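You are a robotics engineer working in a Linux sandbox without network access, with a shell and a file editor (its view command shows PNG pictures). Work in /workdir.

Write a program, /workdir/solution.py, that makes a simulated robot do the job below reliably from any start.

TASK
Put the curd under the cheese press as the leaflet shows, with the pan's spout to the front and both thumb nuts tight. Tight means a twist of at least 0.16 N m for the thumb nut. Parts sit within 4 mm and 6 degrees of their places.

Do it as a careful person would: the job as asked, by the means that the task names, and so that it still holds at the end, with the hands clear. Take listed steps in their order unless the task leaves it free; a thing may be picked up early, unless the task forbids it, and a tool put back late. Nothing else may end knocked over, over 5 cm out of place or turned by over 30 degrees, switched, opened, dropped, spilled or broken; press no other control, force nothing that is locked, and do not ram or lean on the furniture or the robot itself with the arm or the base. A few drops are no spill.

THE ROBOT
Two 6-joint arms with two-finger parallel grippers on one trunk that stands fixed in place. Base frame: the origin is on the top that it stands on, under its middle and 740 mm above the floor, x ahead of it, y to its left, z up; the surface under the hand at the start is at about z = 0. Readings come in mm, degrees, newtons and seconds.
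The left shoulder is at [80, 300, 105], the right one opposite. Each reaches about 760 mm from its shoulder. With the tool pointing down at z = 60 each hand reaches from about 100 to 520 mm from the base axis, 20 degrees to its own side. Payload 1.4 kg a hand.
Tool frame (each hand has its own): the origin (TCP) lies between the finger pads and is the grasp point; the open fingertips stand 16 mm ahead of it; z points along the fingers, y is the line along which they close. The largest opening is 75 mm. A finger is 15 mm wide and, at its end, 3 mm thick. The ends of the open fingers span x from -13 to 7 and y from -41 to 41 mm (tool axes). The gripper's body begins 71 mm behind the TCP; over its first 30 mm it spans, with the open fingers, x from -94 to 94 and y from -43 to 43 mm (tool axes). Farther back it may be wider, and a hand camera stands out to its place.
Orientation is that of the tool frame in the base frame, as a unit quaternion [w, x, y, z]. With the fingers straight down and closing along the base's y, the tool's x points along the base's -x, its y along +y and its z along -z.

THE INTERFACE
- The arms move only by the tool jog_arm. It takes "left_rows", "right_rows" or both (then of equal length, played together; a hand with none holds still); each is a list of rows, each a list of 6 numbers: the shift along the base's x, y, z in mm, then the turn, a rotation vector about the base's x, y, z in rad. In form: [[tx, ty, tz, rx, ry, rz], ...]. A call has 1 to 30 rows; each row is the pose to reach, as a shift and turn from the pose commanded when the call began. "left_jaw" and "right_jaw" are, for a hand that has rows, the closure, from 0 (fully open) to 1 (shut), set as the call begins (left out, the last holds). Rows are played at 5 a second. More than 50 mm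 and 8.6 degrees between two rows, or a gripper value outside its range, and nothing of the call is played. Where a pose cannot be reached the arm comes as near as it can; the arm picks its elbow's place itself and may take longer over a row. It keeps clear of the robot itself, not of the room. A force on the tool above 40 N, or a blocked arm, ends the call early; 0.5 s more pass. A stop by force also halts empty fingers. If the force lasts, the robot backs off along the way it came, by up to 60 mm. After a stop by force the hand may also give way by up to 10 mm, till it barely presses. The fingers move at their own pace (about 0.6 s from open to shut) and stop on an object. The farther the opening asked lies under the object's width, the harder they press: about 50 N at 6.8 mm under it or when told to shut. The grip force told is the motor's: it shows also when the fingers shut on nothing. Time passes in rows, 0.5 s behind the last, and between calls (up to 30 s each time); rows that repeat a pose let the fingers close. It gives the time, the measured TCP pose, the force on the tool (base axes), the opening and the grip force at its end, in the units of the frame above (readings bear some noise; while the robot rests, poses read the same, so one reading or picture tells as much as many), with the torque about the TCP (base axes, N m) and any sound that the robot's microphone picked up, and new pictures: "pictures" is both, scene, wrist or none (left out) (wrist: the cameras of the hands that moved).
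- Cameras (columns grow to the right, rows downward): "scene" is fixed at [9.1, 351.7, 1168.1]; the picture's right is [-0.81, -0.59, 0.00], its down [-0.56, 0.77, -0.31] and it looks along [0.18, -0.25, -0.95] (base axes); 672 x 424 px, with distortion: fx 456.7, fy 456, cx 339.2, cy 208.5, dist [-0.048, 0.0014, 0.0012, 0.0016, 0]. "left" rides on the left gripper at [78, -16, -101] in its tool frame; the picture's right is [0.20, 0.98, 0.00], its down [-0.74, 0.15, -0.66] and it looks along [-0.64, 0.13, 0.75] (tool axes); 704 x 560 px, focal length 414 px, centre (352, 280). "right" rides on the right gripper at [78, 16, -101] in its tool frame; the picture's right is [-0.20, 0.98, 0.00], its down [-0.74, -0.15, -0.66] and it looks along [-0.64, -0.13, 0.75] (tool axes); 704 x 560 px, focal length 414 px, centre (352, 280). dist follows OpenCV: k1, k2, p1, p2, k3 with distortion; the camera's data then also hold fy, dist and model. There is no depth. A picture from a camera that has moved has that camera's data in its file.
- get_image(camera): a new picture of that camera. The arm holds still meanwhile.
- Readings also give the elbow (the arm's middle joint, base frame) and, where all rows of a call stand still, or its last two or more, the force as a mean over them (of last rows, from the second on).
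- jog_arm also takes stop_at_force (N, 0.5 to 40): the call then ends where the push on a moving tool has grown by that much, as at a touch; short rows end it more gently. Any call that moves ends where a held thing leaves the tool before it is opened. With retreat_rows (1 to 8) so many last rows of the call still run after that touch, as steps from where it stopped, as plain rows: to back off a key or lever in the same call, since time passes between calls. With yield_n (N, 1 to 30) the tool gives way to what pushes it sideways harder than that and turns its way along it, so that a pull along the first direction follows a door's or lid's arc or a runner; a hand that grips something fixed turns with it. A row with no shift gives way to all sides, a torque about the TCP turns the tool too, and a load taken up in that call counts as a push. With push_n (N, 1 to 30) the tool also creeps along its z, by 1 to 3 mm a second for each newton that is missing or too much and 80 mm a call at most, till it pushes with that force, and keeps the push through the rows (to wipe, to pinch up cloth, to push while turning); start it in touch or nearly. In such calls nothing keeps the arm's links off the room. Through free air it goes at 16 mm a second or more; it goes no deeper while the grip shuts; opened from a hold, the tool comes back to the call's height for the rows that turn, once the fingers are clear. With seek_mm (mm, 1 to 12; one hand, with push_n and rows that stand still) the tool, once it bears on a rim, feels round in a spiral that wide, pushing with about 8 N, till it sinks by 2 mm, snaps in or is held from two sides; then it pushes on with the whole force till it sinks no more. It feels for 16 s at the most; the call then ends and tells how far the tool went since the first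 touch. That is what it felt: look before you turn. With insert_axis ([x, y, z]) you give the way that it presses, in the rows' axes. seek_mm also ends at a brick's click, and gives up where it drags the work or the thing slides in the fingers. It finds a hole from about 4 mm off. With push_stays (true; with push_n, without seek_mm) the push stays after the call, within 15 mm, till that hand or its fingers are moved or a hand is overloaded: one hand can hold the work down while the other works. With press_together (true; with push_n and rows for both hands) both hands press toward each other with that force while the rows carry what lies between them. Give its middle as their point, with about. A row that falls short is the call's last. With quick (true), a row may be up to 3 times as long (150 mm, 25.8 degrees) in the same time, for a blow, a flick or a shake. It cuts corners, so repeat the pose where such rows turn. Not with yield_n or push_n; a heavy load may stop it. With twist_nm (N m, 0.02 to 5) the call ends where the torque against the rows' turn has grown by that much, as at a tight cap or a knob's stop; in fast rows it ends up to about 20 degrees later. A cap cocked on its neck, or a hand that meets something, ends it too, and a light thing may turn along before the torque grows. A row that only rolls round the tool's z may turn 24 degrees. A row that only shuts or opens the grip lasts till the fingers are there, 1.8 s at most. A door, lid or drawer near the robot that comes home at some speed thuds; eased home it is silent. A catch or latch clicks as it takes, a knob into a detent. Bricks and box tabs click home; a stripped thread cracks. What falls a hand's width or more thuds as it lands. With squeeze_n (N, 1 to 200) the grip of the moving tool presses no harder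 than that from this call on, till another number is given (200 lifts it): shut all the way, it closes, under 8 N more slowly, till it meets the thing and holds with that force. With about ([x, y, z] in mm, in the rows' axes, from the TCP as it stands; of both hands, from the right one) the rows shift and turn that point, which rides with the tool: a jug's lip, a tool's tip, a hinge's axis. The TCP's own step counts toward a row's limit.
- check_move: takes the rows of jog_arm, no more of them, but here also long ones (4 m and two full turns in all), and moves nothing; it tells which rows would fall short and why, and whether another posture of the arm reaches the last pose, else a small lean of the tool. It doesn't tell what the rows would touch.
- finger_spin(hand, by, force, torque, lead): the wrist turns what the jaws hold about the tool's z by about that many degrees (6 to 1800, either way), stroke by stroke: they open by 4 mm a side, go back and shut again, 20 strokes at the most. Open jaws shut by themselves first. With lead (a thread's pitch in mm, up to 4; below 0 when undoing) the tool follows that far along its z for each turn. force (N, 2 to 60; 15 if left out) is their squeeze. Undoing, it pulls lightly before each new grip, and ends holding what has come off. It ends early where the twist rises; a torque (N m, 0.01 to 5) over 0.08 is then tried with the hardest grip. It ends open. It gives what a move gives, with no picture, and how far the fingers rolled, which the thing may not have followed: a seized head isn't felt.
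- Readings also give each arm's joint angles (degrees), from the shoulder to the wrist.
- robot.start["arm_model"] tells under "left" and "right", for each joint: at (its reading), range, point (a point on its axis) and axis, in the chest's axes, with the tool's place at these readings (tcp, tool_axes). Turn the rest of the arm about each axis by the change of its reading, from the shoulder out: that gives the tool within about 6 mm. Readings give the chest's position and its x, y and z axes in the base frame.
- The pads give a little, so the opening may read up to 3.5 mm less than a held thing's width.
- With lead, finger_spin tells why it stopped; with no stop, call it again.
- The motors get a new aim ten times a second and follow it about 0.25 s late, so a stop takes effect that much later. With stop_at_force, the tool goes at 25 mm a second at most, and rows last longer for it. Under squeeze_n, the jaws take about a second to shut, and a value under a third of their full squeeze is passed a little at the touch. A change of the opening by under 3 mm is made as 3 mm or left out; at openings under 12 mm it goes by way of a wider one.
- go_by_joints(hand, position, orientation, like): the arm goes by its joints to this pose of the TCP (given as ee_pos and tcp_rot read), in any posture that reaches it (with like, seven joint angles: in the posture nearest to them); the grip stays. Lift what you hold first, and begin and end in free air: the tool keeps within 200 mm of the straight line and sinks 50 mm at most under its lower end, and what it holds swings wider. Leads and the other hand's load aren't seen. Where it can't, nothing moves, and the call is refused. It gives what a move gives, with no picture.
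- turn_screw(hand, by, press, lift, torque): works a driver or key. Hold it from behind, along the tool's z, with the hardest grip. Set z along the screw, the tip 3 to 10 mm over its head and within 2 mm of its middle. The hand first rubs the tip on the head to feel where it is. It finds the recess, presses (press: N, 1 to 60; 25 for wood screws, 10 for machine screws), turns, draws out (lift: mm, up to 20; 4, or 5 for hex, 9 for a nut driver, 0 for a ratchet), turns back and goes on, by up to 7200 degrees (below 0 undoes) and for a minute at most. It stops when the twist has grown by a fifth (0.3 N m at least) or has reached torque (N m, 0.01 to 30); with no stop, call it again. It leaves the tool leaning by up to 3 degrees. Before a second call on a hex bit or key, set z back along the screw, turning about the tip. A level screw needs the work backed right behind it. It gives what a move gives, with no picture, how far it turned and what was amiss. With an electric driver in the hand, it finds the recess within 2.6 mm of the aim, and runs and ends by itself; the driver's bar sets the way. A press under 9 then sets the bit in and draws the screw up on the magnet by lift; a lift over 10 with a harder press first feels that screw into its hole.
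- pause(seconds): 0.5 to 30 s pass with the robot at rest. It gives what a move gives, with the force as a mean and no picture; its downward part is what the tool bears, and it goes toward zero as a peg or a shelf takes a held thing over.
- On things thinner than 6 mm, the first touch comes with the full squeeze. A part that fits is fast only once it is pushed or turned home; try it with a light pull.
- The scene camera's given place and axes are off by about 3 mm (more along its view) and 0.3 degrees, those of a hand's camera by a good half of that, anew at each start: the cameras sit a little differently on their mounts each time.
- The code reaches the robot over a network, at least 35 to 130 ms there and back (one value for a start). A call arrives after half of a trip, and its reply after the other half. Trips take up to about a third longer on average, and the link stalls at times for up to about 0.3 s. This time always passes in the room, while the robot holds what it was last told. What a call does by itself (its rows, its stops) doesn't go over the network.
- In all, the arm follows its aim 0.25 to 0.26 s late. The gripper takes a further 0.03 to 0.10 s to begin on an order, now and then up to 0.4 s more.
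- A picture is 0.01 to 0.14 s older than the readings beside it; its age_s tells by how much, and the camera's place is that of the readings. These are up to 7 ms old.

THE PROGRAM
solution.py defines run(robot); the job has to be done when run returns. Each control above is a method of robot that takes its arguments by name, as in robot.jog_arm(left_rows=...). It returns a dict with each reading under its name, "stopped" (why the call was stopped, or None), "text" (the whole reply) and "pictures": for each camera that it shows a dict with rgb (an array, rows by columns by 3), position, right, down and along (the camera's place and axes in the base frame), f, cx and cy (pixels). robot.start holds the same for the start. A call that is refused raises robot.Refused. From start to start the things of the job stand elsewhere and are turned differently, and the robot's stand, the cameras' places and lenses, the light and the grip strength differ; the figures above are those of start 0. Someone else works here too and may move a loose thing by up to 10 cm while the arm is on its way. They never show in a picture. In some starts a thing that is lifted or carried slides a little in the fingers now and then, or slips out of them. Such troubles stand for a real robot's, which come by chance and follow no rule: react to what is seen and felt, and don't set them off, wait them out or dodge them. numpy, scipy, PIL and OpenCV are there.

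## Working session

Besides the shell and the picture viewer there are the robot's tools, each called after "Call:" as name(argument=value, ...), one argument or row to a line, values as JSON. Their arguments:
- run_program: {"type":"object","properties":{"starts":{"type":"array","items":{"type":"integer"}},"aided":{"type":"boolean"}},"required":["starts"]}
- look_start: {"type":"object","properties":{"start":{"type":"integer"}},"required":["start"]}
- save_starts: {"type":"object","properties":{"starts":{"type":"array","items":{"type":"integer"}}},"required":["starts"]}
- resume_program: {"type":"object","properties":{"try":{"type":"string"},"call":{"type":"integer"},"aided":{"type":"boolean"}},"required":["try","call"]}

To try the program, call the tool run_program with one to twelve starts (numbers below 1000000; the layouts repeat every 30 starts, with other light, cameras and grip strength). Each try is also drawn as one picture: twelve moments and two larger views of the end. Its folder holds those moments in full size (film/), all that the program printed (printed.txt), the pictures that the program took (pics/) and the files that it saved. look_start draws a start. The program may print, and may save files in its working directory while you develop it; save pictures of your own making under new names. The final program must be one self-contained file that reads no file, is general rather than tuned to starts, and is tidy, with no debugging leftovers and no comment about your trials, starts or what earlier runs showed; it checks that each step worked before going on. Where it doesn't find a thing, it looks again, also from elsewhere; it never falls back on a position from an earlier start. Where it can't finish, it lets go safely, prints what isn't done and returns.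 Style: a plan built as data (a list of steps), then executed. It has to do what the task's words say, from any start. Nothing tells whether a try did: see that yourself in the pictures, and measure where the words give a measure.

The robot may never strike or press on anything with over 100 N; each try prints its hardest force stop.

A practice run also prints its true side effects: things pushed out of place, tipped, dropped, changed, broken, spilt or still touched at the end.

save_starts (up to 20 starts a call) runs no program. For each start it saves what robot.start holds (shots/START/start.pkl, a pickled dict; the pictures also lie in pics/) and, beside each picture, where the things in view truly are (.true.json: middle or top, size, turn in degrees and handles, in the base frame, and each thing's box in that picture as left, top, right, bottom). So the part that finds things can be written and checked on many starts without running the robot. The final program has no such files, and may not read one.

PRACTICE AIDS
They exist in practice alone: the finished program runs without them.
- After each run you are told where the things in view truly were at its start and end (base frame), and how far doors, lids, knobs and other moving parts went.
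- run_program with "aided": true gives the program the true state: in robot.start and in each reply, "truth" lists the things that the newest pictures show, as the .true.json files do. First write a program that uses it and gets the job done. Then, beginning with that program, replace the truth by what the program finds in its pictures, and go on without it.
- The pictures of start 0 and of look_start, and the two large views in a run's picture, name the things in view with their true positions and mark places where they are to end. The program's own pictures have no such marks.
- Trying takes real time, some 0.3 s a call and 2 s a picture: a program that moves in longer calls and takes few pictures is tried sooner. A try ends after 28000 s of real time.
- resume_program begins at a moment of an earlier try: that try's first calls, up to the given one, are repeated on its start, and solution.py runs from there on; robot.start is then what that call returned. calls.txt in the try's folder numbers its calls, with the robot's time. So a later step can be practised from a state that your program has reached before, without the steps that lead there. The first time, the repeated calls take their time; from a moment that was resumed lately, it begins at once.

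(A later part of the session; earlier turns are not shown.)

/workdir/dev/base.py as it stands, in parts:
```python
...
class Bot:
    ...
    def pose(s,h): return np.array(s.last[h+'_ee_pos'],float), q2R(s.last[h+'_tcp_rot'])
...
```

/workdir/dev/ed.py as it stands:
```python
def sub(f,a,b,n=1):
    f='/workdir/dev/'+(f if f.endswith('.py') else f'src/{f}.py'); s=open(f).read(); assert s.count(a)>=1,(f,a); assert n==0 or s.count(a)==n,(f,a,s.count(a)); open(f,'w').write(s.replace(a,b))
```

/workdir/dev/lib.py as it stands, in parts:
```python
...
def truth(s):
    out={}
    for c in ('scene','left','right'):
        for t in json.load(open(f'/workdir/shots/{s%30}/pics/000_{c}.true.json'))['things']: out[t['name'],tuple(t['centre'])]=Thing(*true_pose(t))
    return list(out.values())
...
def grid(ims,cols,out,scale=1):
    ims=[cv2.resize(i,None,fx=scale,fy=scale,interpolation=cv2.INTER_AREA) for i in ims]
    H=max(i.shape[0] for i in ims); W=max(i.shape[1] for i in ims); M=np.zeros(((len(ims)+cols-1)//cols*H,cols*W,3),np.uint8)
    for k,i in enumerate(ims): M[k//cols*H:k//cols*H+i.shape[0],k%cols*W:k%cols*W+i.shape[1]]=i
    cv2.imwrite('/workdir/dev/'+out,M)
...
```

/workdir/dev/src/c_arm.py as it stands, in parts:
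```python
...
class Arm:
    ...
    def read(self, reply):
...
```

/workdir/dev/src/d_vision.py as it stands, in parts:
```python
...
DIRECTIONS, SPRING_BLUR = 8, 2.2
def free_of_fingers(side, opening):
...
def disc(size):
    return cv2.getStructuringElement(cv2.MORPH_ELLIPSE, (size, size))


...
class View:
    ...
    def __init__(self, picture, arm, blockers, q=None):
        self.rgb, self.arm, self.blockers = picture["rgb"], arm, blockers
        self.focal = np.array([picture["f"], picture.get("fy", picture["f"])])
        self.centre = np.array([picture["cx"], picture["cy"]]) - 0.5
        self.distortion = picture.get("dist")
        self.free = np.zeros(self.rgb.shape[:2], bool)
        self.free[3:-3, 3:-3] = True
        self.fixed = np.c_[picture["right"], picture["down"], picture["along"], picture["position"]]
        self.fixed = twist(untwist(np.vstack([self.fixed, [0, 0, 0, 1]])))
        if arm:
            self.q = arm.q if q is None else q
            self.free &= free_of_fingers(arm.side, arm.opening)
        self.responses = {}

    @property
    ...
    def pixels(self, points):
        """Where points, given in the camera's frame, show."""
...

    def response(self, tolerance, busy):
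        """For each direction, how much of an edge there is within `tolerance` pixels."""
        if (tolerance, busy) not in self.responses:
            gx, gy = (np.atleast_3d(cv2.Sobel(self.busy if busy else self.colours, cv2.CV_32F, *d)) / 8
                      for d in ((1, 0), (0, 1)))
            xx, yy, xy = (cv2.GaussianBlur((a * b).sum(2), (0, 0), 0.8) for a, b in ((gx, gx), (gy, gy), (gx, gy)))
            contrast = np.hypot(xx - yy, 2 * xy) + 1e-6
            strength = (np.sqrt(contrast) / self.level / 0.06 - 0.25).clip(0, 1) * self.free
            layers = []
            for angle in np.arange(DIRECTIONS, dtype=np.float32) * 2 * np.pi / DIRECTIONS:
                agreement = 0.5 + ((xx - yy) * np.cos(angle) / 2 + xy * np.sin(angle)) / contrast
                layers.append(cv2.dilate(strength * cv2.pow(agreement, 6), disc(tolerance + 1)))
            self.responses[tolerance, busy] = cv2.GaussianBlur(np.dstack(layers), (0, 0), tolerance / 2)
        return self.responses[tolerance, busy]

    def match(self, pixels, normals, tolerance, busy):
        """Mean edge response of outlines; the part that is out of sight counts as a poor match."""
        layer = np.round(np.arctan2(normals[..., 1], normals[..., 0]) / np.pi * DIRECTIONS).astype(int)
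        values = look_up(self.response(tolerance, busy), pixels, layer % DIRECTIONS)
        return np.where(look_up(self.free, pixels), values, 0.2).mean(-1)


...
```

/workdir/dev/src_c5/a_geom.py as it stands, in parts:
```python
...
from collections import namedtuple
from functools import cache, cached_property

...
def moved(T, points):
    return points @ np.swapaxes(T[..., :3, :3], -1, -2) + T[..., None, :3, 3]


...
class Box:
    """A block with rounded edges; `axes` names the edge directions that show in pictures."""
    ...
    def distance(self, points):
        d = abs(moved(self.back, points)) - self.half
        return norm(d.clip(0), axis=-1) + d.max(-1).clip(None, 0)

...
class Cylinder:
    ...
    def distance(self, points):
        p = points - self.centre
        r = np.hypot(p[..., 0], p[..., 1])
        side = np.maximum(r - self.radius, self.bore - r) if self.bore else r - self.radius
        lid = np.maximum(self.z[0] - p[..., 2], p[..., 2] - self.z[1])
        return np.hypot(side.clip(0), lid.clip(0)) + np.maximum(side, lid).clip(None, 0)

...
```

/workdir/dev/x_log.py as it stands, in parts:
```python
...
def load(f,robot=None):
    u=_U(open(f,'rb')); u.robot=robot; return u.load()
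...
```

```bash
cd /workdir/dev; cat src/i_build.py x_log.py x_run.py rep.sh plan.sh lib.py ed.py
```

```text
# ---------------------------------------------------------------- putting the press together

# Where a part belongs on the press, how far above that its guide begins, and how far it may drop.
Place = namedtuple("Place", "kind y z entry drop", defaults=[0.0])
# Parts that go into a close guide go in edge first: how far out that edge is, where it may lie,
# by how much the part is tipped (both in degrees) and how far inside the guide the edge comes down.
Lead = namedtuple("Lead", "radius headings tip inset")
LEADS = {
    "pan": Lead(86, (48, 132, 228, 312), 4, 4.5),
    "mould": Lead(45, range(0, 360, 60), 4, 3),
    "follower": Lead(41, range(0, 360, 60), 6, 2.5),
}
GUIDES = {"mould": "pan", "follower": "mould"}
PLACED, SEAT_MM, SEAT_LEAN = spread(1.5, 1.2), 3.0, 2.2 * DEG
PITCH, STROKE_STEP, NUT_OPENING = 1.25, 7 * DEG, 42
STOP_TWIST, AIM_TWIST, LEAST_TWIST = 0.3, 0.36, 0.27


def height(part, place):
    """About how far the high side of a part's foot is above a place."""
    relative = inv(place) @ part.world
    return relative[2, 3] + 0.5 * lean_of(relative) * part.size


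class Builder(Carrier):
    """Puts the parts in their places and tightens the nuts."""

    def seat_of(self, place):
        return self.press.pose @ shift(0, place.y, place.z)

    def watch(self, helper, arm, part, poses, tools):
        """Bring the helping hand's camera to look at a part across the other camera's line of sight."""
        course = arm.joints_for(np.array(tools))
        keep_out = np.concatenate(arm.balls(course[arm.room(course) > 0], GRIPS[part.kind].opening), 1).reshape(-1, 4)
        sight = unit(poses[:3, 3] - (tools[0] @ arm.mount)[:3, 3])
        posture = self.viewpoint(helper, part, moved(poses, part.body), keep_out, sight)
        if posture is None:
            return [arm]
        self.travel(helper, posture, jaw=0)
        return [arm, helper]

    def present(self, arm, seat, mouth):
        """Carry the load to the mouth of its guide. Returns the arms whose cameras see it there."""
        part = arm.load
        above = mouth @ shift(z=HOVER) @ inv(part.pose)
        self.travel(arm, arm.joints_for(above))
        self.check_hold(arm)
        arm.way_out = mouth @ shift(z=HOVER) @ inv(part.pose)
        swings = turn(2, np.array([-50, -25, 0, 25, 50]) * DEG * (part.kind == "nut"))
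        tools = [arm.way_out, *(seat @ swings @ inv(part.pose)), seat @ inv(part.pose) @ shift(z=-BACK_OFF)]
        return self.watch(self.other(arm), arm, part, mouth @ shift(z=4), tools)

    def align(self, eyes, place):
        """Hold the load at a place in free air and measure it against the press."""
        arm, part = eyes[0], eyes[0].load
        for _ in range(3):
            self.settle(arm, place @ inv(part.pose), 1.5, 3)
            was = part.world
            views = [self.look(eye) for eye in eyes]
            shares = self.measure_at_press(views, part, IN_HAND)
            print("   align", {t.kind[:3]: round(float(s), 2) for t, s in shares.items()}, untwist(inv(was) @ part.world) / U, [untwist(v.arm.fix)[:3] for v in views])  #dbg
            debug(self, views, "align")  #dbg
            if shares[part] < 0.8 * GRIPS[part.kind].share:
                self.check_hold(arm)
            elif norm((part.world - was)[:2, 3]) < 0.8:
                break

    def wiggle(self, arm, place, radius):
        """Circle the load about a place, ever wider, and come back."""
        t = np.arange(1, MAX_ROWS - 1)
        size = np.minimum(0.3 + t / 24, (t[-1] - t) / 3).clip(0, 1)
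        rock = 0 if arm.load.kind in ROUND else 1.5 * DEG
        offsets = np.c_[radius * np.cos(t * 1.05), radius * np.sin(t * 1.05), 0 * t, rock * np.sin(t * 0.67)]
        tools = place @ upright(offsets * size[:, None]) @ inv(arm.load.pose)
        self.play(arm, self.aims(arm, arm.joints_for(tools)))

    def tip_in(self, arm, mouth, attempt):
        """Dip the load's low edge into its guide, slide it against the guide's side and level it."""
        part, lead = arm.load, LEADS[arm.load.kind]
        axes = upright(np.r_[mouth[:3, 3], state_of(self.press.pose)[3]])
        edges = axes @ turn(2, np.array(lead.headings) * DEG) @ shift(lead.radius)
        hand = mouth @ inv(part.pose)
        edge = edges[np.argsort(norm(edges[:, :2, 3] - hand[:2, 3], axis=1))[attempt % len(edges)]]

        def at(out, up, tip, yaw=0):
            return edge @ shift(out, 0, up) @ turn(1, tip * DEG) @ turn(2, yaw * DEG) @ inv(edge) @ mouth

        rocking = [] if part.kind in ROUND else [at(7, -9, -0.5, yaw) for yaw in (2, -2, 1.5, -1)]
        self.settle(arm, at(-lead.inset, 4, lead.tip) @ inv(part.pose), 1.0, 3)
        self.steer(arm, [at(-lead.inset, -7, lead.tip)], 0.1)
        tell(arm, "dipped", mouth)  #dbg
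        self.steer(arm, [at(7, -7, lead.tip)], 0.08)
        tell(arm, "slid", mouth)  #dbg
        self.steer(arm, [at(7, -9, -0.5), *rocking, at(0, -10, 0)], 0.1)
        tell(arm, "level", mouth)  #dbg

    def slip_on(self, arm, mouth, attempt):
        """Set the load on the tip of its rod and circle till it drops."""
        self.settle(arm, mouth @ shift(z=3) @ inv(arm.load.pose), 0.7)
        tell(arm, "over", mouth)  #dbg
        self.steer(arm, [mouth @ shift(z=-8)], 0.1)
        tell(arm, "down", mouth)  #dbg
        if height(arm.load, mouth) > -3.5:
            self.wiggle(arm, mouth @ shift(z=-8), 4 + attempt)
            tell(arm, "wiggled", mouth)  #dbg

    def enter(self, eyes, mouth):
        arm, part = eyes[0], eyes[0].load
        for attempt in range(4):
            self.align(eyes, mouth @ shift(z=8))
            checkpoint(self, "aligned")  #dbg
            (self.tip_in if part.kind in LEADS else self.slip_on)(arm, mouth, attempt)
            if height(part, mouth) < -3:
                return
        raise Trouble(f"the {part.kind} did not go in")

    def sink(self, arm, seat):
        """Lead the load down its guide, working it free where it sticks, and centre it on its seat."""
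        part, radius = arm.load, 4
        for _ in range(16):
            before = height(part, seat)
            if before < 3.5 or radius > 16:
                break
            self.steer(arm, [seat @ shift(z=max(before - 16, -6))], 0.15)
            tell(arm, "down", seat)  #dbg
            if height(part, seat) > max(before - 9, 3.5):
                self.wiggle(arm, seat @ shift(z=height(part, seat) - 9), radius)
                tell(arm, "wiggled", seat)  #dbg
            radius = radius + 4 if height(part, seat) > before - 3 else 4
        if height(part, seat) > 3.5:
            raise Trouble(f"the {part.kind} is stuck above its seat")
        if part.kind in LEADS:
            off = (inv(seat) @ part.world)[:2, 3]
            self.steer(arm, [seat @ shift(*(-3 * off).clip(-6, 6), -3), seat @ shift(z=-4)], 0.1)
            tell(arm, "centred", seat)  #dbg
        elif part.kind == "spring":
            self.check_threaded(arm, seat)

    def check_threaded(self, arm, seat):
        """Push the load to all sides: the rod has to hold it."""
        reached = []
        for push in ((8, 0), (-8, 0), (0, 8), (0, -8), (0, 0)):
            self.steer(arm, [seat @ shift(*push)], 0.15)
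            reached.append((inv(seat) @ arm.load.world)[:2, 3])
        print("      play", np.ptp(reached, axis=0))  #dbg
        if np.ptp(reached, axis=0).max() > 10:
            raise Trouble(f"the {arm.load.kind} has missed its rod")

    def sits(self, eyes, part, place, expected, doubt=PLACED):
        """Look whether a part is in its place; if so, it is taken as mounted."""
        part.pose = expected
        views = [self.look(eye) for eye in eyes]
        shares = self.measure_at_press(views, part, doubt)
        off = inv(self.seat_of(place)) @ part.pose
        debug(self, views, "end")  #dbg
        print("   sits", {t.kind[:3]: round(float(s), 2) for t, s in shares.items()}, untwist(off) / U)  #dbg
        rise = place.entry if part.kind == "nut" else 0
        lean = SEAT_LEAN * (3 if part.kind in ("spring", "nut") else 1)
        seen = shares[part] > GRIPS[part.kind].share
        if seen and norm(off[:2, 3]) < SEAT_MM and -SEAT_MM < off[2, 3] < SEAT_MM + rise and lean_of(off) < lean:
            part.place = place
        return seen

    def inspect(self, part, place, expected):
        """After a mishap, look for a part at its place from both sides. Returns whether it shows there."""
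        part.pose, eyes = expected, []
        for arm in self.arms:
            posture = self.viewpoint(arm, part, moved(expected, part.body))
            if posture is not None:
                self.travel(arm, posture, jaw=0)
                eyes.append(arm)
        seen = bool(eyes) and self.sits(eyes, part, place, expected, spread(4, 3))
        if not seen:
            part.pose = AWAY
        self.free_hands()
        return seen

    def mount(self, place):
        """Put a part in its place; a nut is only started on its thread."""
        for part in self.things:
            if part.kind == place.kind and not part.place and part.pose is AWAY:
                self.inspect(part, place, self.seat_of(place) @ shift(z=place.entry / 2 * (part.kind == "nut")))
            if part.place == place:
                return
        seat, entry = self.seat_of(place) @ shift(z=place.drop), place.entry - place.drop
        arm = self.fetch(place.kind, seat, entry)
        part, (seat, ease) = arm.load, self.best_turn(arm, seat, entry)
        if ease < LEAST_EASE:
            raise Trouble(f"the {part.kind} has shifted too far in the fingers")
        mouth = seat @ shift(z=entry)
        for guide in self.things:
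            if guide.kind == GUIDES.get(part.kind):
                mouth[:2, 3] = guide.pose[:2, 3]
        eyes = self.present(arm, seat, mouth)
        if part.kind == "nut":
            self.release(arm, self.start_thread(eyes, mouth))
        else:
            self.enter(eyes, mouth)
            self.sink(arm, seat)
            self.release(arm)
        fallen = 0 if part.kind == "nut" else place.drop and part.pose[2, 3] - self.seat_of(place)[2, 3]
        self.sits(eyes, part, place, shift(z=-fallen) @ part.pose)
        if not part.place:
            self.free_hands()
            self.inspect(part, place, self.seat_of(place) @ turn(2, state_of(part.pose)[3]))
        if not part.place:
            raise Trouble(f"the {part.kind} does not sit in its place")
        self.free_hands()

    def swing(self, arm, nut, axis, grasp):
        """The longest run of turns about a rod's axis, counted down, at which the arm can hold its nut."""
        yaws = np.arange(np.pi, -np.pi, -3 * DEG)
        joints = arm.joints_for(axis @ turn(2, yaws) @ grasp)
        fine = arm.room(joints) > 3 * DEG
        if fine.any():
            fine[fine] = self.clearance(arm, joints[fine], NUT_OPENING, [nut], tips=30) > 12
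        start = np.argmin(fine)
        yaws, fine = np.unwrap(np.roll(yaws, -start)), np.roll(fine, -start)
        run = max((piece[1:] for piece in np.split(yaws, np.flatnonzero(~fine))), key=len)
        return np.linspace(run[0], run[-1], int((run[0] - run[-1]) / STROKE_STEP) + 2) if len(run) > 9 else []

    def start_thread(self, eyes, mouth):
        """Slip the nut onto its rod and turn it till a pull shows that the thread holds. Returns a way out."""
        arm, nut = eyes[0], eyes[0].load
        yaws = self.swing(arm, nut, mouth @ shift(z=6), inv(nut.pose))
        if not len(yaws):
            raise Trouble("there is no room to turn the nut")
        self.steer(arm, mouth @ shift(z=12) @ turn(2, np.linspace(0, wrap(yaws[0]), 8)), 0.6)
        arm.way_out = mouth @ shift(z=10) @ turn(2, yaws[0]) @ inv(nut.pose)
        for attempt in range(3):
            self.enter(eyes, mouth @ turn(2, yaws[0]))
            self.steer(arm, mouth @ shift(z=-13 - 3 * attempt) @ turn(2, yaws), 0.6)
            tell(arm, "turned", mouth)  #dbg
            pressed = nut.world[2, 3]
            self.steer(arm, [mouth @ shift(z=3) @ turn(2, yaws[-1])], 0.2)
            tell(arm, "pulled", mouth)  #dbg
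            if nut.world[2, 3] < pressed + 5:
                caught = mouth @ shift(z=pressed - mouth[2, 3])
                self.steer(arm, [caught @ turn(2, yaws[-1])], 0.2)
                return caught @ turn(2, yaws.mean()) @ inv(nut.pose) @ shift(z=-BACK_OFF)
            self.steer(arm, mouth @ shift(z=8) @ turn(2, yaws[::-1]), 0.6)
        raise Trouble("the nut's thread did not catch")

    def tighten(self, place):
        """Screw a nut down, stroke by stroke, and twist it tight."""
        nut = next(part for part in self.things if part.place == place)
        axis = self.seat_of(place)
        axis[2, 3] = nut.pose[2, 3]
        ways = [(arm, grasp, self.swing(arm, nut, axis, grasp)) for arm in self.arms for grasp in grasps("nut")[-5:]]
        arm, grasp, yaws = max(ways, key=lambda way: len(way[2]) - 12 * way[1][2, 2])
        print("   strokes", arm.hand, round(np.arccos(-grasp[2, 2]) / DEG), yaws[[0, -1]] / DEG)  #dbg
        if not len(yaws):
            raise Trouble("there is no room to turn the nut")
        middle = len(yaws) // 2
        way_in = axis @ turn(2, yaws[middle]) @ grasp @ shift(z=-BACK_OFF)
        self.travel(arm, arm.joints_for(way_in), jaw=NUT_OPENING)
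        self.sits([arm], nut, place, nut.pose, spread((0.5, 0.5, 1.5), 0.5))
        axis[2, 3], arm.way_out = nut.pose[2, 3], way_in
        self.settle(arm, axis @ turn(2, yaws[middle]) @ grasp, 1.2, 2)
        arm.trim, back = np.zeros(6), middle
        for _ in range(int(2 * np.pi * (place.entry + 4) / PITCH / (yaws[0] - yaws[-1]))):
            aims = self.aims(arm, arm.joints_for(axis @ turn(2, yaws) @ grasp))
            self.play(arm, aims[[back, *range(back, -1, -1), 0]], jaw=NUT_OPENING)
            stopped = self.play(arm, aims[[0, 0, *range(len(aims))]], jaw=0, twist_nm=STOP_TWIST)
            back = norm(step_between(arm.aim, aims)[:, 3:], axis=1).argmin()
            print("      stroke", back, arm.opening, arm.force, arm.torque, stopped)  #dbg
            if abs(arm.opening - GRIPS["nut"].width) > 4:
                raise Trouble("the fingers have lost the nut")
            axis = axis @ shift(z=PITCH * (yaws[back] - yaws[0]) / (2 * np.pi))
            if stopped:
                self.play(arm, aims[[back, *range(back, -1, -1), 0]], jaw=NUT_OPENING)
                twist_nm, back = self.twist_home(arm, axis, grasp, yaws), 6
                if twist_nm > LEAST_TWIST:
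                    break
        else:
            raise Trouble("the nut does not come tight")
        self.back_out(arm)
        self.sits([arm], nut, place, axis, spread((0.5, 0.5, 1.5), 0.5))
        if nut.pose[2, 3] > self.seat_of(place)[2, 3] + SEAT_MM:
            raise Trouble("the nut is stuck above its spring")
        self.free_hands()

    def twist_home(self, arm, axis, grasp, yaws):
        """Turn the nut in small steps till it bears the twist aimed at. Returns the most that it bore."""
        self.jaw(arm, 0)
        twists = []
        for yaw in np.linspace(yaws[0], yaws[6], 15)[1:]:
            self.play(arm, self.aims(arm, arm.joints_for(axis @ turn(2, np.full(3, yaw)) @ grasp)))
            twists.append(arm.torque[2])
            if twists[-1] > AIM_TWIST:
                break
        print("      twists", np.array(twists))  #dbg
        return max(twists)


# ---------------------------------------------------------------- the plan

BAR_FOOT = DECK + PAN_FLOOR + CURD_TOP + BOSS_TOP
BAR_TOP = BAR_FOOT + BAR_HEIGHT
NUT_FOOT = BAR_TOP + SPRING_HEIGHT
PAN = Place("pan", 0, DECK, BRACKETS)
MOULD = Place("mould", 0, DECK + PAN_FLOOR, LUGS)
FOLLOWER = Place("follower", 0, MOULD.z + CURD_TOP, MOULD_RIM - CURD_TOP)
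BAR = Place("bar", 0, BAR_FOOT, ROD_TOP - BAR_FOOT)
LEFT_SPRING, RIGHT_SPRING = (Place("spring", s * ROD_Y, BAR_TOP, ROD_TOP - BAR_TOP, 10) for s in SIGNS)
LEFT_NUT, RIGHT_NUT = (Place("nut", s * ROD_Y, NUT_FOOT, ROD_TOP - NUT_FOOT, 9) for s in SIGNS)

Step = namedtuple("Step", "text action arguments")
PLAN = [
    Step("find the press and its parts", Builder.survey, ()),
    Step("set the pan on the base, its spout to the front", Builder.mount, (PAN,)),
    Step("stand the mould with the curd in the pan", Builder.mount, (MOULD,)),
    Step("lay the follower on the curd", Builder.mount, (FOLLOWER,)),
    Step("slide the cross bar down the rods", Builder.mount, (BAR,)),
    Step("put the right spring on", Builder.mount, (RIGHT_SPRING,)),
    Step("put the left spring on", Builder.mount, (LEFT_SPRING,)),
    Step("start the right thumb nut", Builder.mount, (RIGHT_NUT,)),
    Step("start the left thumb nut", Builder.mount, (LEFT_NUT,)),
    Step("tighten the right thumb nut", Builder.tighten, (RIGHT_NUT,)),
    Step("tighten the left thumb nut", Builder.tighten, (LEFT_NUT,)),
    Step("make sure that the right thumb nut is still tight", Builder.tighten, (RIGHT_NUT,)),
]
ATTEMPTS = 6


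def carry_out(builder, step):
    """Do one step; after a mishap, free the hands, look around and try again. Returns whether it was done."""
    for attempt in range(ATTEMPTS):
        try:
            if attempt:
                builder.free_hands()
                builder.rescan()
            checkpoint(builder, f"step{PLAN.index(step)}")  #dbg
            print("STEP", step.text, attempt, builder.robot.t, builder.robot.n, round(time.process_time()))  #dbg
            step.action(builder, *step.arguments)
            return True
        except Trouble as trouble:
            print(f"Trouble while trying to {step.text}: {trouble}.")
    return False


def run(robot):
    builder = Builder(robot)
    for number, step in enumerate(PLAN):
        if not carry_out(builder, step):
            builder.stand_down()
            print("Not done: " + "; ".join(left.text for left in PLAN[number:]) + ".")
            return
    print("The curd is under the press and both thumb nuts are tight.")

import pickle, time, os, sys
np.set_printoptions(precision=2,suppress=True,linewidth=200)
U=np.array([1,1,1,DEG,DEG,DEG])
class Logged:
    def __init__(s,robot):
        s._r=robot; s.start=robot.start; s.Refused=robot.Refused; s.log=[('start',{},robot.start)]; s.n=0; s.t=0
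    def __getattr__(s,name):
        def f(**k):
            o=getattr(s._r,name)(**k); s.n+=1; s.t=round(o.get('time',s.t))
            s.log.append((name,k,{a:b for a,b in o.items() if a!='pictures'})); return o
        return f
    def save(s): pickle.dump(s.log,open('log.pkl','wb'))
def draw(v,things,z=2,col=(0,0,255),occ=None):
    im=cv2.resize(v.rgb[...,::-1],None,fx=z,fy=z,interpolation=cv2.INTER_CUBIC)
    for t in things:
        for u in v.edges_of(t,things if occ is None else occ)[1]:
            cv2.circle(im,tuple(np.round(((u+.5)*z-.5)*8).astype(int)),7,col,-1,cv2.LINE_AA,3)
    return im
class _P(pickle.Pickler):
    def persistent_id(s,o):
        if isinstance(o,Logged): return ('robot',)
        if isinstance(o,type) and globals().get(o.__name__) is o and o.__module__==__name__: return ('class',o.__name__)
        if o is AWAY: return ('away',)
        for k,v in SOLIDS.items():
            if o is v: return ('solids',k)
class _U(pickle.Unpickler):
    def persistent_load(s,i): return s.robot if i[0]=='robot' else AWAY if i[0]=='away' else globals()[i[1]] if i[0]=='class' else SOLIDS[i[1]]
def dump(o,f):
    with open(f,'wb') as h: _P(h).dump(o)
def load(f,robot=None):
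    u=_U(open(f,'rb')); u.robot=robot; return u.load()
def checkpoint(w,name):
    w.calls=w.robot.n; dump(w,f'ck{w.robot.n:04d}_{name}.pkl')
def debug(c,views,name=''):
    n=c.robot.n
    cv2.imwrite(f'dbg{n:04d}{name}.jpg',np.hstack([draw(v,c.things)[:880][::-1,::-1] for v in views]))
    slim=[]
    for v in views:
        u=View.__new__(View); u.__dict__={k:x for k,x in v.__dict__.items() if k not in('colours','level','busy')}; u.responses={}; slim.append(u)
    dump((c,slim),f'views{n:04d}{name}.pkl')
def begin(robot,cls):
    robot=Logged(robot)
    if RESUME:
        w=load(RESUME,robot); robot.n=w.calls
        return w
    return cls(robot)
def tell(arm,name,place): print("     ",name,untwist(inv(place)@arm.load.world)/U,arm.force)

def run(robot):
    w=begin(robot,Builder); first=int(RESUME.split('step')[-1][:-4]) if RESUME else 0
    try:
        for step in PLAN[first:]:
            if not carry_out(w,step):
                w.stand_down(); print('NOT DONE',step.text); return
        print('ALL DONE',w.robot.t,w.robot.n,round(time.process_time()))
    finally:
        w.robot.save(); print(' '*2600)
#!/bin/bash
for d in /workdir/runs/$1*; do echo "== $d"; grep -aE "^(Trouble|NOT|ALL|Trace|[A-Za-z.]*Error)|LOST|relay" $d/printed.txt | cut -c1-170 | uniq -c | cut -c6-; done
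(python t40.py $(seq 0 14) > /tmp/a.txt 2>&1 & python t40.py $(seq 15 29) > /tmp/b.txt 2>&1; wait); cat /tmp/a.txt /tmp/b.txt | grep -v "relay " | python3 -c "
import sys,re
for l in sys.stdin:
    p=l.strip().split(' | '); keep=[x for i,x in enumerate(p) if 'RELAY' in ''.join(p[i:i+2]) or 'there' in x or float((re.findall(r'-?\d\.\d\d',x)+[9])[0])<0.25]
    if keep: print(l.split()[0],keep)
"
import glob, pickle, json, sys, time
for _f in sorted(glob.glob('/workdir/dev/src/*.py')): exec(compile(open(_f).read(),_f,'exec'))
np.set_printoptions(precision=2,suppress=True,linewidth=200)
def draw(v,things,im=None,z=2,col=(0,0,255),occ=None):
    if im is None: im=cv2.resize(v.rgb[...,::-1],None,fx=z,fy=z,interpolation=cv2.INTER_CUBIC)
    for t in things:
        for u in v.edges_of(t,things if occ is None else occ)[1]:
            cv2.circle(im,tuple(np.round(((u+.5)*z-.5)*8).astype(int)),7,col,-1,cv2.LINE_AA,3)
    return im
def true_pose(t):
    k=t['name'].split()[-1]; x,y,_=t['centre']; a=t['yaw']*DEG; z=t['foot_top_z'][0]
    if k=='pan': return k,upright([x,y,z,a+np.pi/2])@shift(13)
    if k in('bar','leaflet'): return k,upright([x,y,z,a+np.pi/2])
    return k,upright([x,y,z,0])
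def truth(s):
    out={}
    for c in ('scene','left','right'):
        for t in json.load(open(f'/workdir/shots/{s%30}/pics/000_{c}.true.json'))['things']: out[t['name'],tuple(t['centre'])]=Thing(*true_pose(t))
    return list(out.values())
def start_view(s):
    d=pickle.load(open(f'/workdir/shots/{s}/start.pkl','rb')); arms=[Arm(h) for h in SIDES]
    for a in arms: a.read(d)
    return View(d['pictures']['scene'],None,np.vstack([a.cover() for a in arms]))
class Fake:
    def __init__(s,log): s.start=log[0][2]
    def get_image(s,camera): return s.reply
def replay(path):
    """cell, views of a logged run"""
    log=pickle.load(open(path+'/log.pkl','rb')); f=Fake(log); c=Cell(f); views=[]
    for name,k,o in log[1:]:
        if name=='get_image':
            f.reply=o; views.append(c.look({a.hand:a for a in c.arms}.get(k['camera'])))
        else:
            for a in c.arms: a.read(o)
    return c,views
def grid(ims,cols,out,scale=1):
    ims=[cv2.resize(i,None,fx=scale,fy=scale,interpolation=cv2.INTER_AREA) for i in ims]
    H=max(i.shape[0] for i in ims); W=max(i.shape[1] for i in ims); M=np.zeros(((len(ims)+cols-1)//cols*H,cols*W,3),np.uint8)
    for k,i in enumerate(ims): M[k//cols*H:k//cols*H+i.shape[0],k%cols*W:k%cols*W+i.shape[1]]=i
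    cv2.imwrite('/workdir/dev/'+out,M)
import os
def calibrated(s,run='010'):
    c,views=replay(f'/workdir/runs/{run}_start{s}'); f=f'/tmp/cal_{run}_{s}.pkl'
    if not os.path.exists(f):
        press=Thing('press',candidates(views,[],'press')[0][1]); cal=Calibration(c.arms,press)
        slab=SOLIDS['press'][0].fill(20); todo=views[1:]
        while todo:
            fr=[v.sees(moved(press.pose,slab),[]).mean() for v in todo]; i=int(np.argmax(fr)); v=todo.pop(i)
            if max(fr)<0.3: break
            cal.sight(v,[press])
        pickle.dump((press.pose,[a.error for a in c.arms]),open(f,'wb'))
    P,E=pickle.load(open(f,'rb'))
    for a,e in zip(c.arms,E): a.error=e
    return c,views,Thing('press',P)
_d=draw; exec(open('/workdir/dev/x_log.py').read()); draw=_d
def ld(pat,k=-1): return load(sorted(glob.glob('/workdir/runs/'+pat))[k])

from PIL import Image
class Replay:
    """a robot that answers from a logged run"""
    class Refused(Exception): pass
    class End(Exception): pass
    def __init__(s,run,skip=0):
        s.dir=sorted(glob.glob('/workdir/runs/'+run))[-1]; s.log=pickle.load(open(s.dir+'/log.pkl','rb')); s.start=s.log[0][2]; s.i=0
        s.pics=[p for p in sorted(glob.glob(s.dir+'/pics/*.png'),key=lambda p:int(os.path.basename(p).split('_')[0])) if not os.path.basename(p).startswith('000_')]
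        s.n=0; s.t=0
    def seek(s,i):
        s.i=s.n=i; s.pics=s.pics[sum(l[0]=='get_image' for l in s.log[:i+1]):]
    def __getattr__(s,name):
        def f(**k):
            s.i+=1; s.n+=1
            if s.i>=len(s.log) or s.log[s.i][0]!=name: raise s.End((s.i,name))
            o=dict(s.log[s.i][2])
            if name=='get_image':
                p=s.pics.pop(0); o['pictures']={k['camera']:{a:np.array(b) if isinstance(b,list) else b for a,b in json.load(open(p[:-4]+'.json')).items()}|{'rgb':np.array(Image.open(p))}}
            return o
        return f
def sub(f,a,b,n=1):
    f='/workdir/dev/'+(f if f.endswith('.py') else f'src/{f}.py'); s=open(f).read(); assert s.count(a)>=1,(f,a); assert n==0 or s.count(a)==n,(f,a,s.count(a)); open(f,'w').write(s.replace(a,b))
```

```bash
cd /workdir/dev; cp -r src src_c6; cat > /tmp/e.py <<'EOF'
from ed import sub
sub('a_geom','from functools import cache, cached_property','from functools import cache, cached_property, lru_cache')
sub('d_vision','''            self.free &= free_of_fingers(arm.side, arm.opening)
        self.responses = {}
''','''            self.free &= free_of_fingers(arm.side, arm.opening)
''')
s=open('src/d_vision.py').read()
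a=s.index('    def response(self, tolerance, busy):'); b=s.index('    def match(self')
s=s[:a]+'''    @lru_cache(maxsize=6)
    def response(self, tolerance, busy):
        """For each direction, how much of an edge there is within `tolerance` pixels."""
        gx, gy = (np.atleast_3d(cv2.Sobel(self.busy if busy else self.colours, cv2.CV_32F, *d)) / 8
                  for d in ((1, 0), (0, 1)))
        xx, yy, xy = (cv2.GaussianBlur((a * b).sum(2), (0, 0), 0.8) for a, b in ((gx, gx), (gy, gy), (gx, gy)))
        contrast = np.hypot(xx - yy, 2 * xy) + 1e-6
        strength = (np.sqrt(contrast) / self.level / 0.06 - 0.25).clip(0, 1) * self.free
        layers = []
        for angle in np.arange(DIRECTIONS, dtype=np.float32) * 2 * np.pi / DIRECTIONS:
            agreement = 0.5 + ((xx - yy) * np.cos(angle) / 2 + xy * np.sin(angle)) / contrast
            layers.append(cv2.dilate(strength * cv2.pow(agreement, 6), disc(tolerance + 1)))
        return cv2.GaussianBlur(np.dstack(layers), (0, 0), tolerance / 2).astype(np.float32)

'''+s[b:]
open('src/d_vision.py','w').write(s)
sub('i_build','max() > 10:','max() > 6.5:')
EOF
PYTHONPATH=. python /tmp/e.py; cat t62.py; mkdir -p /tmp/w; cd /tmp/w; PYTHONPATH=/workdir/dev:$PYTHONPATH python /workdir/dev/t62.py 033_start47 2>&1 | tail -40
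```

```text
import lib; from lib import *
import resource,tracemalloc
lib.debug=lambda *a:None
def rss(): return resource.getrusage(resource.RUSAGE_SELF).ru_maxrss//1024
print('base',rss())
r=Replay(sys.argv[1]); w=Builder(r); print('replay',rss())
for name in ('candidates','search','fit'):
    def wrapf(f,name=name):
        def g(*a,**k):
            b=rss(); t=time.time(); o=f(*a,**k)
            if rss()>b+8: print(name,b,'->',rss(),round(time.time()-t,1))
            return o
        return g
    setattr(lib,name,wrapf(getattr(lib,name)))
t=time.process_time(); w.survey(); print('survey',rss(),time.process_time()-t)
try:
    for s in PLAN[1:3]: s.action(w,*s.arguments); print(s.text,rss())
except Exception as e: print(repr(e),rss())
   found mould 0.69 0.86 [ 495.05 -276.38    0.6     0.  ]
   found bar 0.79 0.95 [464.48 209.75  -0.79   0.16]
   found follower 0.89 0.79 [  95.74 -122.3     1.16    0.  ]
      turns [0.83 0.24 0.77 0.28]
   found pan 0.69 0.83 [274.98 313.33  -0.77   0.47]
   found nut 0.88 0.84 [212.2  508.1   -0.54   0.  ]
   found nut 0.84 0.67 [406.25 435.74  -0.43   0.  ]
   found spring 0.64 0.93 [ 296.68 -130.85   -0.05    0.  ]
   found spring 0.49 0.92 [401.68  36.11  -0.02   0.  ]
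survey 391 31.982066837999998
   pick pan left 0.76 tilt 10 [56.5  23.74 23.85] [274.98 313.33  -0.77   0.47]
   look 0.79 [-1.73  0.97  0.49  0.3   0.35  0.26]
   look 0.81 [-0.26  0.11  0.26 -0.06  0.11 -0.03]
   look 0.75 [ 0.27  0.5  -0.12 -0.11 -0.09 -0.02]
   grip 2.7 [-0.9   0.36 -0.76 -0.05 -0.07 -0.08] [0.1 0.6 0. ]
   hold [0.84 0.73] [ 0.34 -0.37 -0.2   0.06 -0.09 -0.06]
   hold [0.93 0.85] [ 0.12  0.04  0.04  0.07 -0.17  0.05]
   align {'pan': 0.84, 'pre': 0.85} [ 1.22 -0.65  0.44 -0.08 -0.41 -0.1 ] [array([-1.06,  1.22,  0.01]), array([-0.6 ,  1.96,  0.51])]
   align {'pan': 0.83, 'pre': 0.83} [ 0.03 -0.57 -0.07  0.12 -0.08  0.03] [array([-1.65,  1.23,  0.1 ]), array([-0.57,  2.02,  0.54])]
      dipped [-3.18 -3.89  1.4  -3.06  2.53  0.08] [-0.1 -0.7 -1.7]
      slid [ 1.2   1.36  0.9  -3.7   3.01  0.14] [-1.8 -0.9 -1.8]
      level [-0.04 -0.76 -5.89 -0.54 -0.1  -0.27] [ 1.1  1.1 -1.2]
      centred [ 0.06 -0.57  0.02 -0.54 -0.09 -0.27] [-0.8 -0.1  0. ]
   sits {'pan': 0.83, 'pre': 0.84} [ 0.08  0.19 -0.37  0.06 -0.04  0.12]
set the pan on the base, its spout to the front 512
   pick mould right 0.99 tilt 20 [-14.56  41.13  82.4 ] [ 495.05 -276.38    0.6     0.  ]
   look 0.98 [ 1.11  0.2  -1.47  0.04  0.07  0.  ]
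   look 0.96 [-0.24 -0.42 -0.65  0.02 -0.08  0.  ]
   look 0.92 [ 0.4  -0.05 -0.13 -0.05 -0.09 -0.  ]
   grip 3.2 [-0.31  0.42 -0.33 -0.15 -0.03  0.17] [-0.5 -0.9  0.4]
   hold [1.02 0.94] [ 1.28 -0.14  0.28 -0.18 -0.12 -0.  ]
   hold [0.98 0.9 ] [-0.06  0.26  0.03  0.16 -0.   -0.  ]
   align {'pan': 0.85, 'mou': 0.86, 'pre': 0.83} [-1.32 -0.9   0.44 -0.03  0.24 -0.05] [array([ 0.95, -0.58, -0.76]), array([-1.85, -1.47,  0.97])]
   align {'pan': 0.85, 'mou': 0.87, 'pre': 0.84} [ 0.14  0.09  0.04 -0.04  0.02  0.08] [array([ 0.82, -0.51, -0.73]), array([-1.87, -1.53,  1.  ])]
      dipped [ 1.33 -2.2  -2.39 -3.66 -1.08  0.02] [-0.1  0.3 -2.7]
      slid [-0.26  1.31 -2.53 -4.75 -1.47 -0.26] [ 1.3  0.7 -4.2]
      level [-1.01  0.36 -6.05 -0.66 -0.52 -0.24] [ 0.3 -0.9 -4.5]
      centred [ 0.53 -0.04 -0.04 -0.6  -0.42 -0.23] [ 0.6 -0.4 -3.3]
   sits {'pan': 0.79, 'mou': 0.85, 'pre': 0.8} [-1.02  1.42 -0.57 -0.05 -0.13 74.92]
stand the mould with the curd in the pan 512
```

```bash
cd /workdir/dev; grep -a -A60 "put the right spring" ../runs/033_start43/printed.txt | cut -c1-200 | head -90; ls ../runs/033_start43/ck*
```

```text
STEP put the right spring on 0 482 221 86
   pick spring right 0.7 tilt 30 [-1.29 -4.83 25.66] [118.55 -47.33  -0.01  -0.  ]
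   look 0.76 [-0.84 -7.21 -0.19  0.01 -0.    0.  ]
   look 0.77 [ 0.35 -0.57 -0.2   0.   -0.    0.  ]
   look 0.63 [-0.52  0.19 -0.1  -0.01 -0.03  0.  ]
   grip 17.1 [-0.88  0.47  0.72  0.29 -0.18  0.32] [0.  0.5 0.6]
   hold [0.72 0.64] [ 0.31  0.89  1.43 -0.16 -0.    0.  ]
   hold [0.62 0.57] [-0.42 -0.01 -0.15 -0.01 -0.04  0.  ]
   align {'mou': 0.9, 'bar': 0.8, 'fol': 0.73, 'pan': 0.89, 'spr': 0.28, 'pre': 0.83} [ 0.54  3.01  2.24 -0.63  0.82  0.34] [array([-2.7 ,  1.31, -1.4 ]), array([-0.99, -0.05, -0.78])]
   hold [0.84 0.76] [-0.18 -0.08 -0.29  0.01 -0.08  0.  ]
   align {'mou': 0.87, 'bar': 0.81, 'fol': 0.74, 'pan': 0.88, 'spr': 0.4, 'pre': 0.84} [ 0.58  1.09 -1.26 -0.64  0.33 -0.01] [array([-2.15,  1.17, -1.36]), array([-1.03, -0.04, -0.85])]
   align {'mou': 0.87, 'bar': 0.8, 'fol': 0.72, 'pan': 0.91, 'spr': 0.54, 'pre': 0.86} [ 0.19  1.64 -0.74 -0.07 -0.23 -0.01] [array([-2.45,  1.46, -1.51]), array([-0.97, -0.08, -0.77])]
      over [ 0.09  0.3   2.39 -0.17  0.07  0.14] [ 0.3  1.  -0.7]
      down [-1.   -1.05 -6.36  0.01  0.11  0.06] [-2.3 -0.8 -0.2]
      down [-0.26 -0.27 16.44 -0.26  0.32  0.1 ] [-0.2  0.  -0.2]
      down [-0.55 -0.57  1.87 -0.18  0.26  0.08] [0.5 0.8 1.3]
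      play [3.62 2.08]
   sits {'mou': 0.88, 'bar': 0.79, 'fol': 0.73, 'pan': 0.9, 'spr': 0.72, 'pre': 0.83} [  0.66   0.08   0.87   0.32   0.7  -29.65]
STEP put the left spring on 0 584 271 95
   relay -5.0 0.02 [ 178.77 -469.48    0.      0.96]
   pick spring right 0.02 tilt 10 [ 1.68 -0.45 26.85] [  94.36 -410.25   -0.01   -0.  ]
   look 0.91 [-2.88  2.27  0.01 -0.01  0.   -0.  ]
   relay -5.0 -0.3 [ 179.98 -444.27    0.      2.14]
   pick spring right -0.3 tilt 20 [ 0.89 -3.3  26.4 ] [  91.48 -407.98    0.     -0.  ]
   look 0.68 [ 3.25  0.85 -0.01  0.01  0.01 -0.  ]
   look 0.57 [ 0.62  0.46 -0.08 -0.    0.01 -0.  ]
Trouble while trying to put the left spring on: the right hand does not get down to the spring.
   found nut 0.86 0.67 [226.44 308.05  -0.2    0.  ]
   found nut 0.85 0.63 [297.05 319.26  -0.18   0.  ]
   found spring 0.51 0.88 [  95.06 -410.29    0.01   -0.  ]
STEP put the left spring on 1 730 480 115
   relay -5.0 0.02 [ 180.63 -435.8     0.     -3.02]
   pick spring right 0.02 tilt 10 [ 1.68 -0.45 26.85] [  95.06 -410.29    0.01   -0.  ]
   look 0.91 [-3.68  1.96  0.01 -0.01  0.   -0.  ]
Trouble while trying to put the left spring on: there is no way to grip the spring.
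   found nut 0.87 0.7 [226.12 308.51  -0.28   0.  ]
   found nut 0.86 0.7 [296.62 319.75  -0.27   0.  ]
   found spring 0.52 0.9 [  95.14 -410.78    0.01   -0.  ]
STEP put the left spring on 2 838 602 133
   relay -5.0 0.05 [ 181.06 -407.33    0.      3.03]
   pick spring right 0.05 tilt 0 [ 0.  0. 27.] [  95.14 -410.78    0.01   -0.  ]
   look 0.8 [ 1.4   2.41  0.01 -0.01 -0.   -0.  ]
   relay -5.0 0.02 [ 203.59 -449.46    0.      2.09]
   pick spring right 0.02 tilt 10 [ 1.68 -0.45 26.85] [  96.53 -408.37    0.01   -0.  ]
   look 0.96 [-5.22  0.25  0.03 -0.    0.   -0.  ]
Trouble while trying to put the left spring on: there is no way to grip the spring.
   found nut 0.86 0.72 [226.74 308.87  -0.13   0.  ]
   found nut 0.85 0.73 [296.91 320.06  -0.07   0.  ]
   found spring 0.52 0.9 [  95.   -410.59    0.     -0.  ]
STEP put the left spring on 3 976 793 158
   relay -5.0 0.02 [ 180.17 -417.85    0.      0.99]
   pick spring right 0.02 tilt 10 [ 1.68 -0.45 26.85] [  95.   -410.59    0.     -0.  ]
   look 0.96 [-2.99  2.41  0.02 -0.01  0.01 -0.  ]
   relay -5.0 -0.3 [ 185.8  -395.61    0.      0.2 ]
   pick spring right -0.3 tilt 20 [ 0.89 -3.3  26.4 ] [  92.01 -408.18    0.02   -0.  ]
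   look 0.61 [ 3.45  0.07 -0.02 -0.01  0.   -0.  ]
   look 0.71 [ 0.7   0.81 -0.11 -0.01  0.01 -0.  ]
Trouble while trying to put the left spring on: the right hand does not get down to the spring.
   found nut 0.86 0.69 [226.31 309.11  -0.18   0.  ]
   found nut 0.85 0.73 [296.91 320.44  -0.1    0.  ]
   found spring 0.52 0.96 [  94.9  -410.16    0.01   -0.  ]
../runs/033_start43/ck0000_step0.pkl
../runs/033_start43/ck0041_step1.pkl
../runs/033_start43/ck0071_aligned.pkl
../runs/033_start43/ck0086_step2.pkl
../runs/033_start43/ck0114_aligned.pkl
../runs/033_start43/ck0132_step3.pkl
../runs/033_start43/ck0159_aligned.pkl
../runs/033_start43/ck0178_step4.pkl
../runs/033_start43/ck0202_aligned.pkl
../runs/033_start43/ck0221_step5.pkl
../runs/033_start43/ck0250_aligned.pkl
../runs/033_start43/ck0271_step6.pkl
../runs/033_start43/ck0480_step6.pkl
../runs/033_start43/ck0602_step6.pkl
../runs/033_start43/ck0793_step6.pkl
../runs/033_start43/ck0954_step6.pkl
../runs/033_start43/ck1114_step6.pkl
```

```bash
cd /tmp/w; PYTHONPATH=/workdir/dev:$PYTHONPATH python /workdir/dev/t62.py 033_start47 2>&1 | grep -E "^(base|replay|cand|search|fit|survey|set|stand)"; cd /workdir/dev; cat t63.py; python t63.py 033_start43 271 290 | cut -c1-260
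```

```text
base 101
replay 107
candidates 149 -> 202 2.7
search 202 -> 254 0.3
search 254 -> 291 0.3
search 291 -> 346 0.3
search 354 -> 370 0.3
search 370 -> 391 0.3
survey 391 33.740916149
set the pan on the base, its spout to the front 436
stand the mould with the curd in the pan 450
from lib import *
log=pickle.load(open(f'/workdir/runs/{sys.argv[1]}/log.pkl','rb'))
for i in range(int(sys.argv[2]),int(sys.argv[3])):
    n,k,o=log[i]
    if n=='check_move':
        if log[i+1][0]!='check_move': print(i,o['text'][:150])
    elif n=='jog_arm':
        key=[a for a in k if 'rows' in a][0]; h=key[:-5]; r=np.array(k[key]); print(i,h[0],len(r),r[-1],o[h+'_ee_pos'],np.delete(o[h+'_joint angles'],2),o[h+'_ft_force'],o['stopped'] or '',o[h+'_opening'])
    else: print(i,n)
271 r 21 [  56.4  -103.92   76.16    0.76    0.25   -1.18] [322.1, -323.8, 356.4] [-34.8 -20.   84.7  84.1  55.5  99.8] [0.0, -1.1, -1.0]  34.1
```

```bash
cd /workdir/runs/033_start43; ls | grep -E "dbg0(3|4)" | head; ls film
```

```text
dbg0340confirm.jpg
dbg0444confirm.jpg
dbg0447confirm.jpg
00_0s.png
01_55s.png
02_89s.png
03_153s.png
04_238s.png
05_377s.png
06_524s.png
07_721s.png
08_838s.png
09_1028s.png
10_1153s.png
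11_1288s.png
```

```bash
cd /workdir/dev; python -c "
from lib import *
grid([cv2.imread('/workdir/runs/033_start43/'+f) for f in ('dbg0340confirm.jpg','dbg0444confirm.jpg')],2,'v.png',0.6)"; python t63.py 033_start43 330 346 | cut -c1-260; python - <<'EOF'
import pickle,collections
log=pickle.load(open('/workdir/runs/033_start43/log.pkl','rb'))
c=collections.Counter()
import re
for n,k,o in log[271:]:
    if n=='check_move': c[re.sub(r'[\d.]+','N',o['text'])[:400].replace('N, ','')]+=1
for t,n in c.most_common(8): print(n,t)
EOF
```

```text
337 every row is in reach
338 r 16 [ -84.39  -47.93 -152.74   -0.61    0.29    0.78] [238.0, -371.4, 205.4] [-41.5 -17.7 102.7  85.3  75.5  32.4] [0.6, 0.5, 0.5]  34.1
339 r 16 [-120.33  -41.09  -74.25   -0.06    0.35    0.98] [118.3, -412.9, 131.2] [-47.3 -15.7 119.4  86.1  94.2 -29.2] [-0.4, -0.1, 0.2]  34.1
340 get_image
341 right hand would fall short: row 15, 16, 17, 18 (row 15: the arm would meet the robot's body; short by 9.0 mm and 0.0 degrees; no clear posture reache
342 r 27 [203.83  89.13 224.85   0.67  -0.32  -1.84] [320.0, -323.2, 352.8] [-35.4 -20.2  85.7  84.4  54.7  99.1] [-0.3, -1.5, -0.1]  34.1
716 every row is in reach
49 right hand would fall short: row N (row N: the arm would meet the robot's body; short by N mm and N degrees; no clear posture reaches the last pose from here)
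7 right hand would fall short: row N (row N: the arm would meet the robot's body; short by N mm and N degrees; no clear posture reaches the last pose from here; it does with the tool turned by [N] degrees about the base axes)
1 right hand would fall short: row N (row N: the arm would meet the robot's body; short by N mm and N degrees; no clear posture reaches the last pose from here; it does with the tool turned by [--N] degrees about the base axes)
1 right hand would fall short: row N (row N: the arm would meet the robot's body; short by N mm and N degrees; another posture of the arm reaches the last pose)
```

View /workdir/dev/v.png

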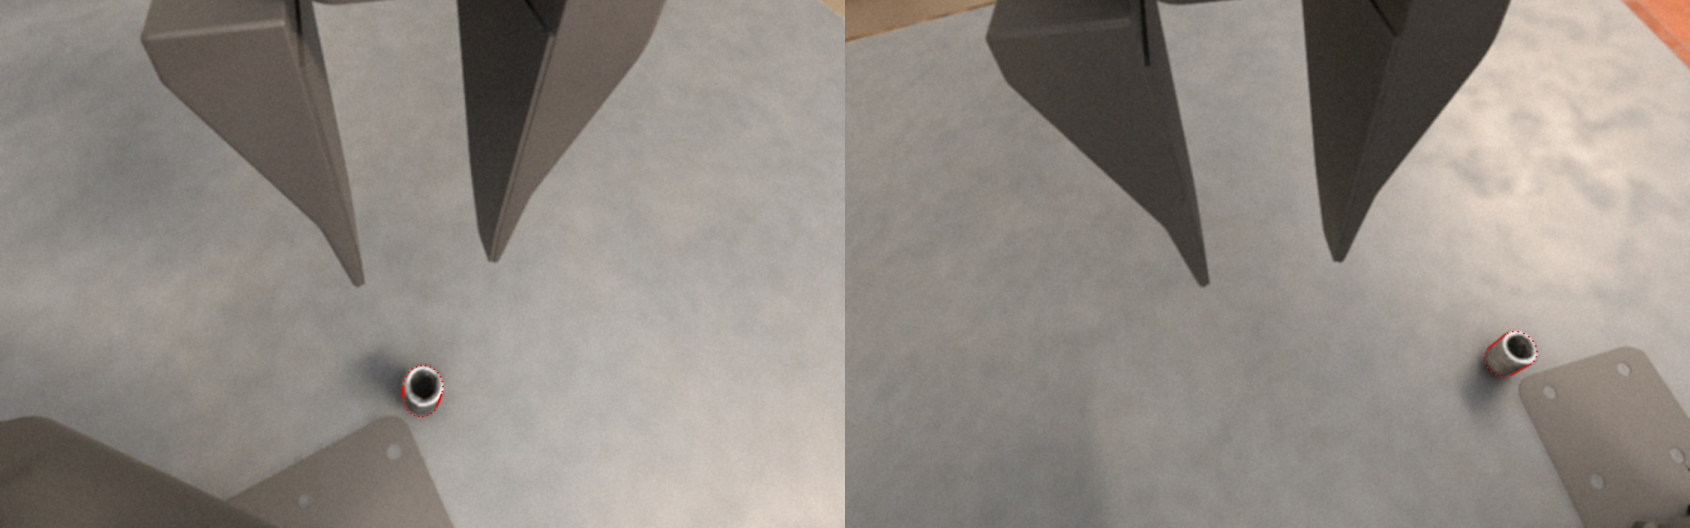

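```bash
cd /workdir/dev; python - <<'EOF'
from lib import *
for s in range(30):
    out=[]
    for t in truth(s):
        if t.kind in('leaflet','press'): continue
        P=moved(t.pose,t.body)
        plate=Box((24,96),(200,400),(0,20)).distance(P*[1,np.sign(t.pose[1,3]),1]).min()
        mast=(norm(P[:,:2]-[-3,0],axis=1)-55).min()
        if min(plate,mast)<45: out.append((t.kind,t.pose[:2,3].round().tolist(),round(plate),round(mast)))
    print(s,out)
EOF
grep -a "found spring" ../runs/033_start43/printed.txt | head -3; cat x_exp.py | head -50
```

```text
0 []
1 [('spring', [144.0, -239.0], 41, 218)]
2 []
3 []
4 []
5 []
6 [('nut', [139.0, 234.0], 28, 204)]
7 []
8 [('spring', [66.0, -172.0], 21, 122)]
9 []
10 [('pan', [168.0, 149.0], 22, 93), ('spring', [142.0, -241.0], 39, 218)]
11 [('nut', [148.0, 226.0], 37, 202)]
12 []
13 [('spring', [95.0, -411.0], 4, 360)]
14 []
15 [('mould', [162.0, -175.0], 25, 141)]
16 []
17 [('follower', [94.0, -119.0], 40, 58)]
18 [('spring', [136.0, -185.0], 35, 169)]
19 [('mould', [116.0, -476.0], 34, 391)]
20 [('pan', [217.0, 233.0], 37, 181), ('mould', [177.0, -226.0], 36, 190)]
21 []
22 [('mould', [117.0, -48.0], 108, 29), ('spring', [43.0, -148.0], 45, 92)]
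23 [('mould', [117.0, -17.0], 139, 21)]
24 []
25 []
26 []
27 []
28 []
29 [('mould', [177.0, -254.0], 36, 212)]
   found spring 0.69 0.9 [118.55 -47.33  -0.01  -0.  ]
   found spring 0.51 0.94 [  94.36 -410.25   -0.01   -0.  ]
   found spring 0.51 0.88 [  95.06 -410.29    0.01   -0.  ]

def run(robot):
    w=begin(robot,Builder); r=w.robot
    for a in w.arms: w.travel(a,RAISED,jaw=0)
    for a in w.arms: w.park(a)
    L,R=w.arms; out=[]; t0=time.time()
    for name,p,a in ((13,(95,-411),R),(8,(66,-172),R),(8,(66,-172),L)):
        w.park(w.other(a)); w.travel(a,np.array([0 if name==13 else 40,-15,85,80,90,0])*DEG,jaw=28)
        C=[]
        for yaw in range(0,360,15):
          for tilt in range(-30,61,10):
            for lean in (-20,0,20):
                T=shift(*p,22)@tool_pointing(yaw*DEG,tilt*DEG)@turn(0,lean*DEG)@PAD
                poses=np.array([T@shift(z=z) for z in np.arange(-60,16,5)]); q=a.solve(poses)
                if a.room(q[:13]).min()>0: C.append((-a.guard_gap(q[:13],w.other(a)).min(),yaw,tilt,lean,q,poses))
        C.sort(key=lambda c:c[0]); print(name,a.hand,len(C))
        for g,yaw,tilt,lean,q,poses in C[:220]:
            way=a.chain(np.linspace(a.q,q[0],10)[1:-1])[4]
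            o=r.check_move(**{a.hand+'_rows':step_between(a.aim,np.vstack([way,poses])).round(5).tolist()})
            out.append((name,a.hand,-g,yaw,tilt,lean,q,o['text']))
    pickle.dump(out,open('probe2.pkl','wb')); print(len(out),time.time()-t0)
```

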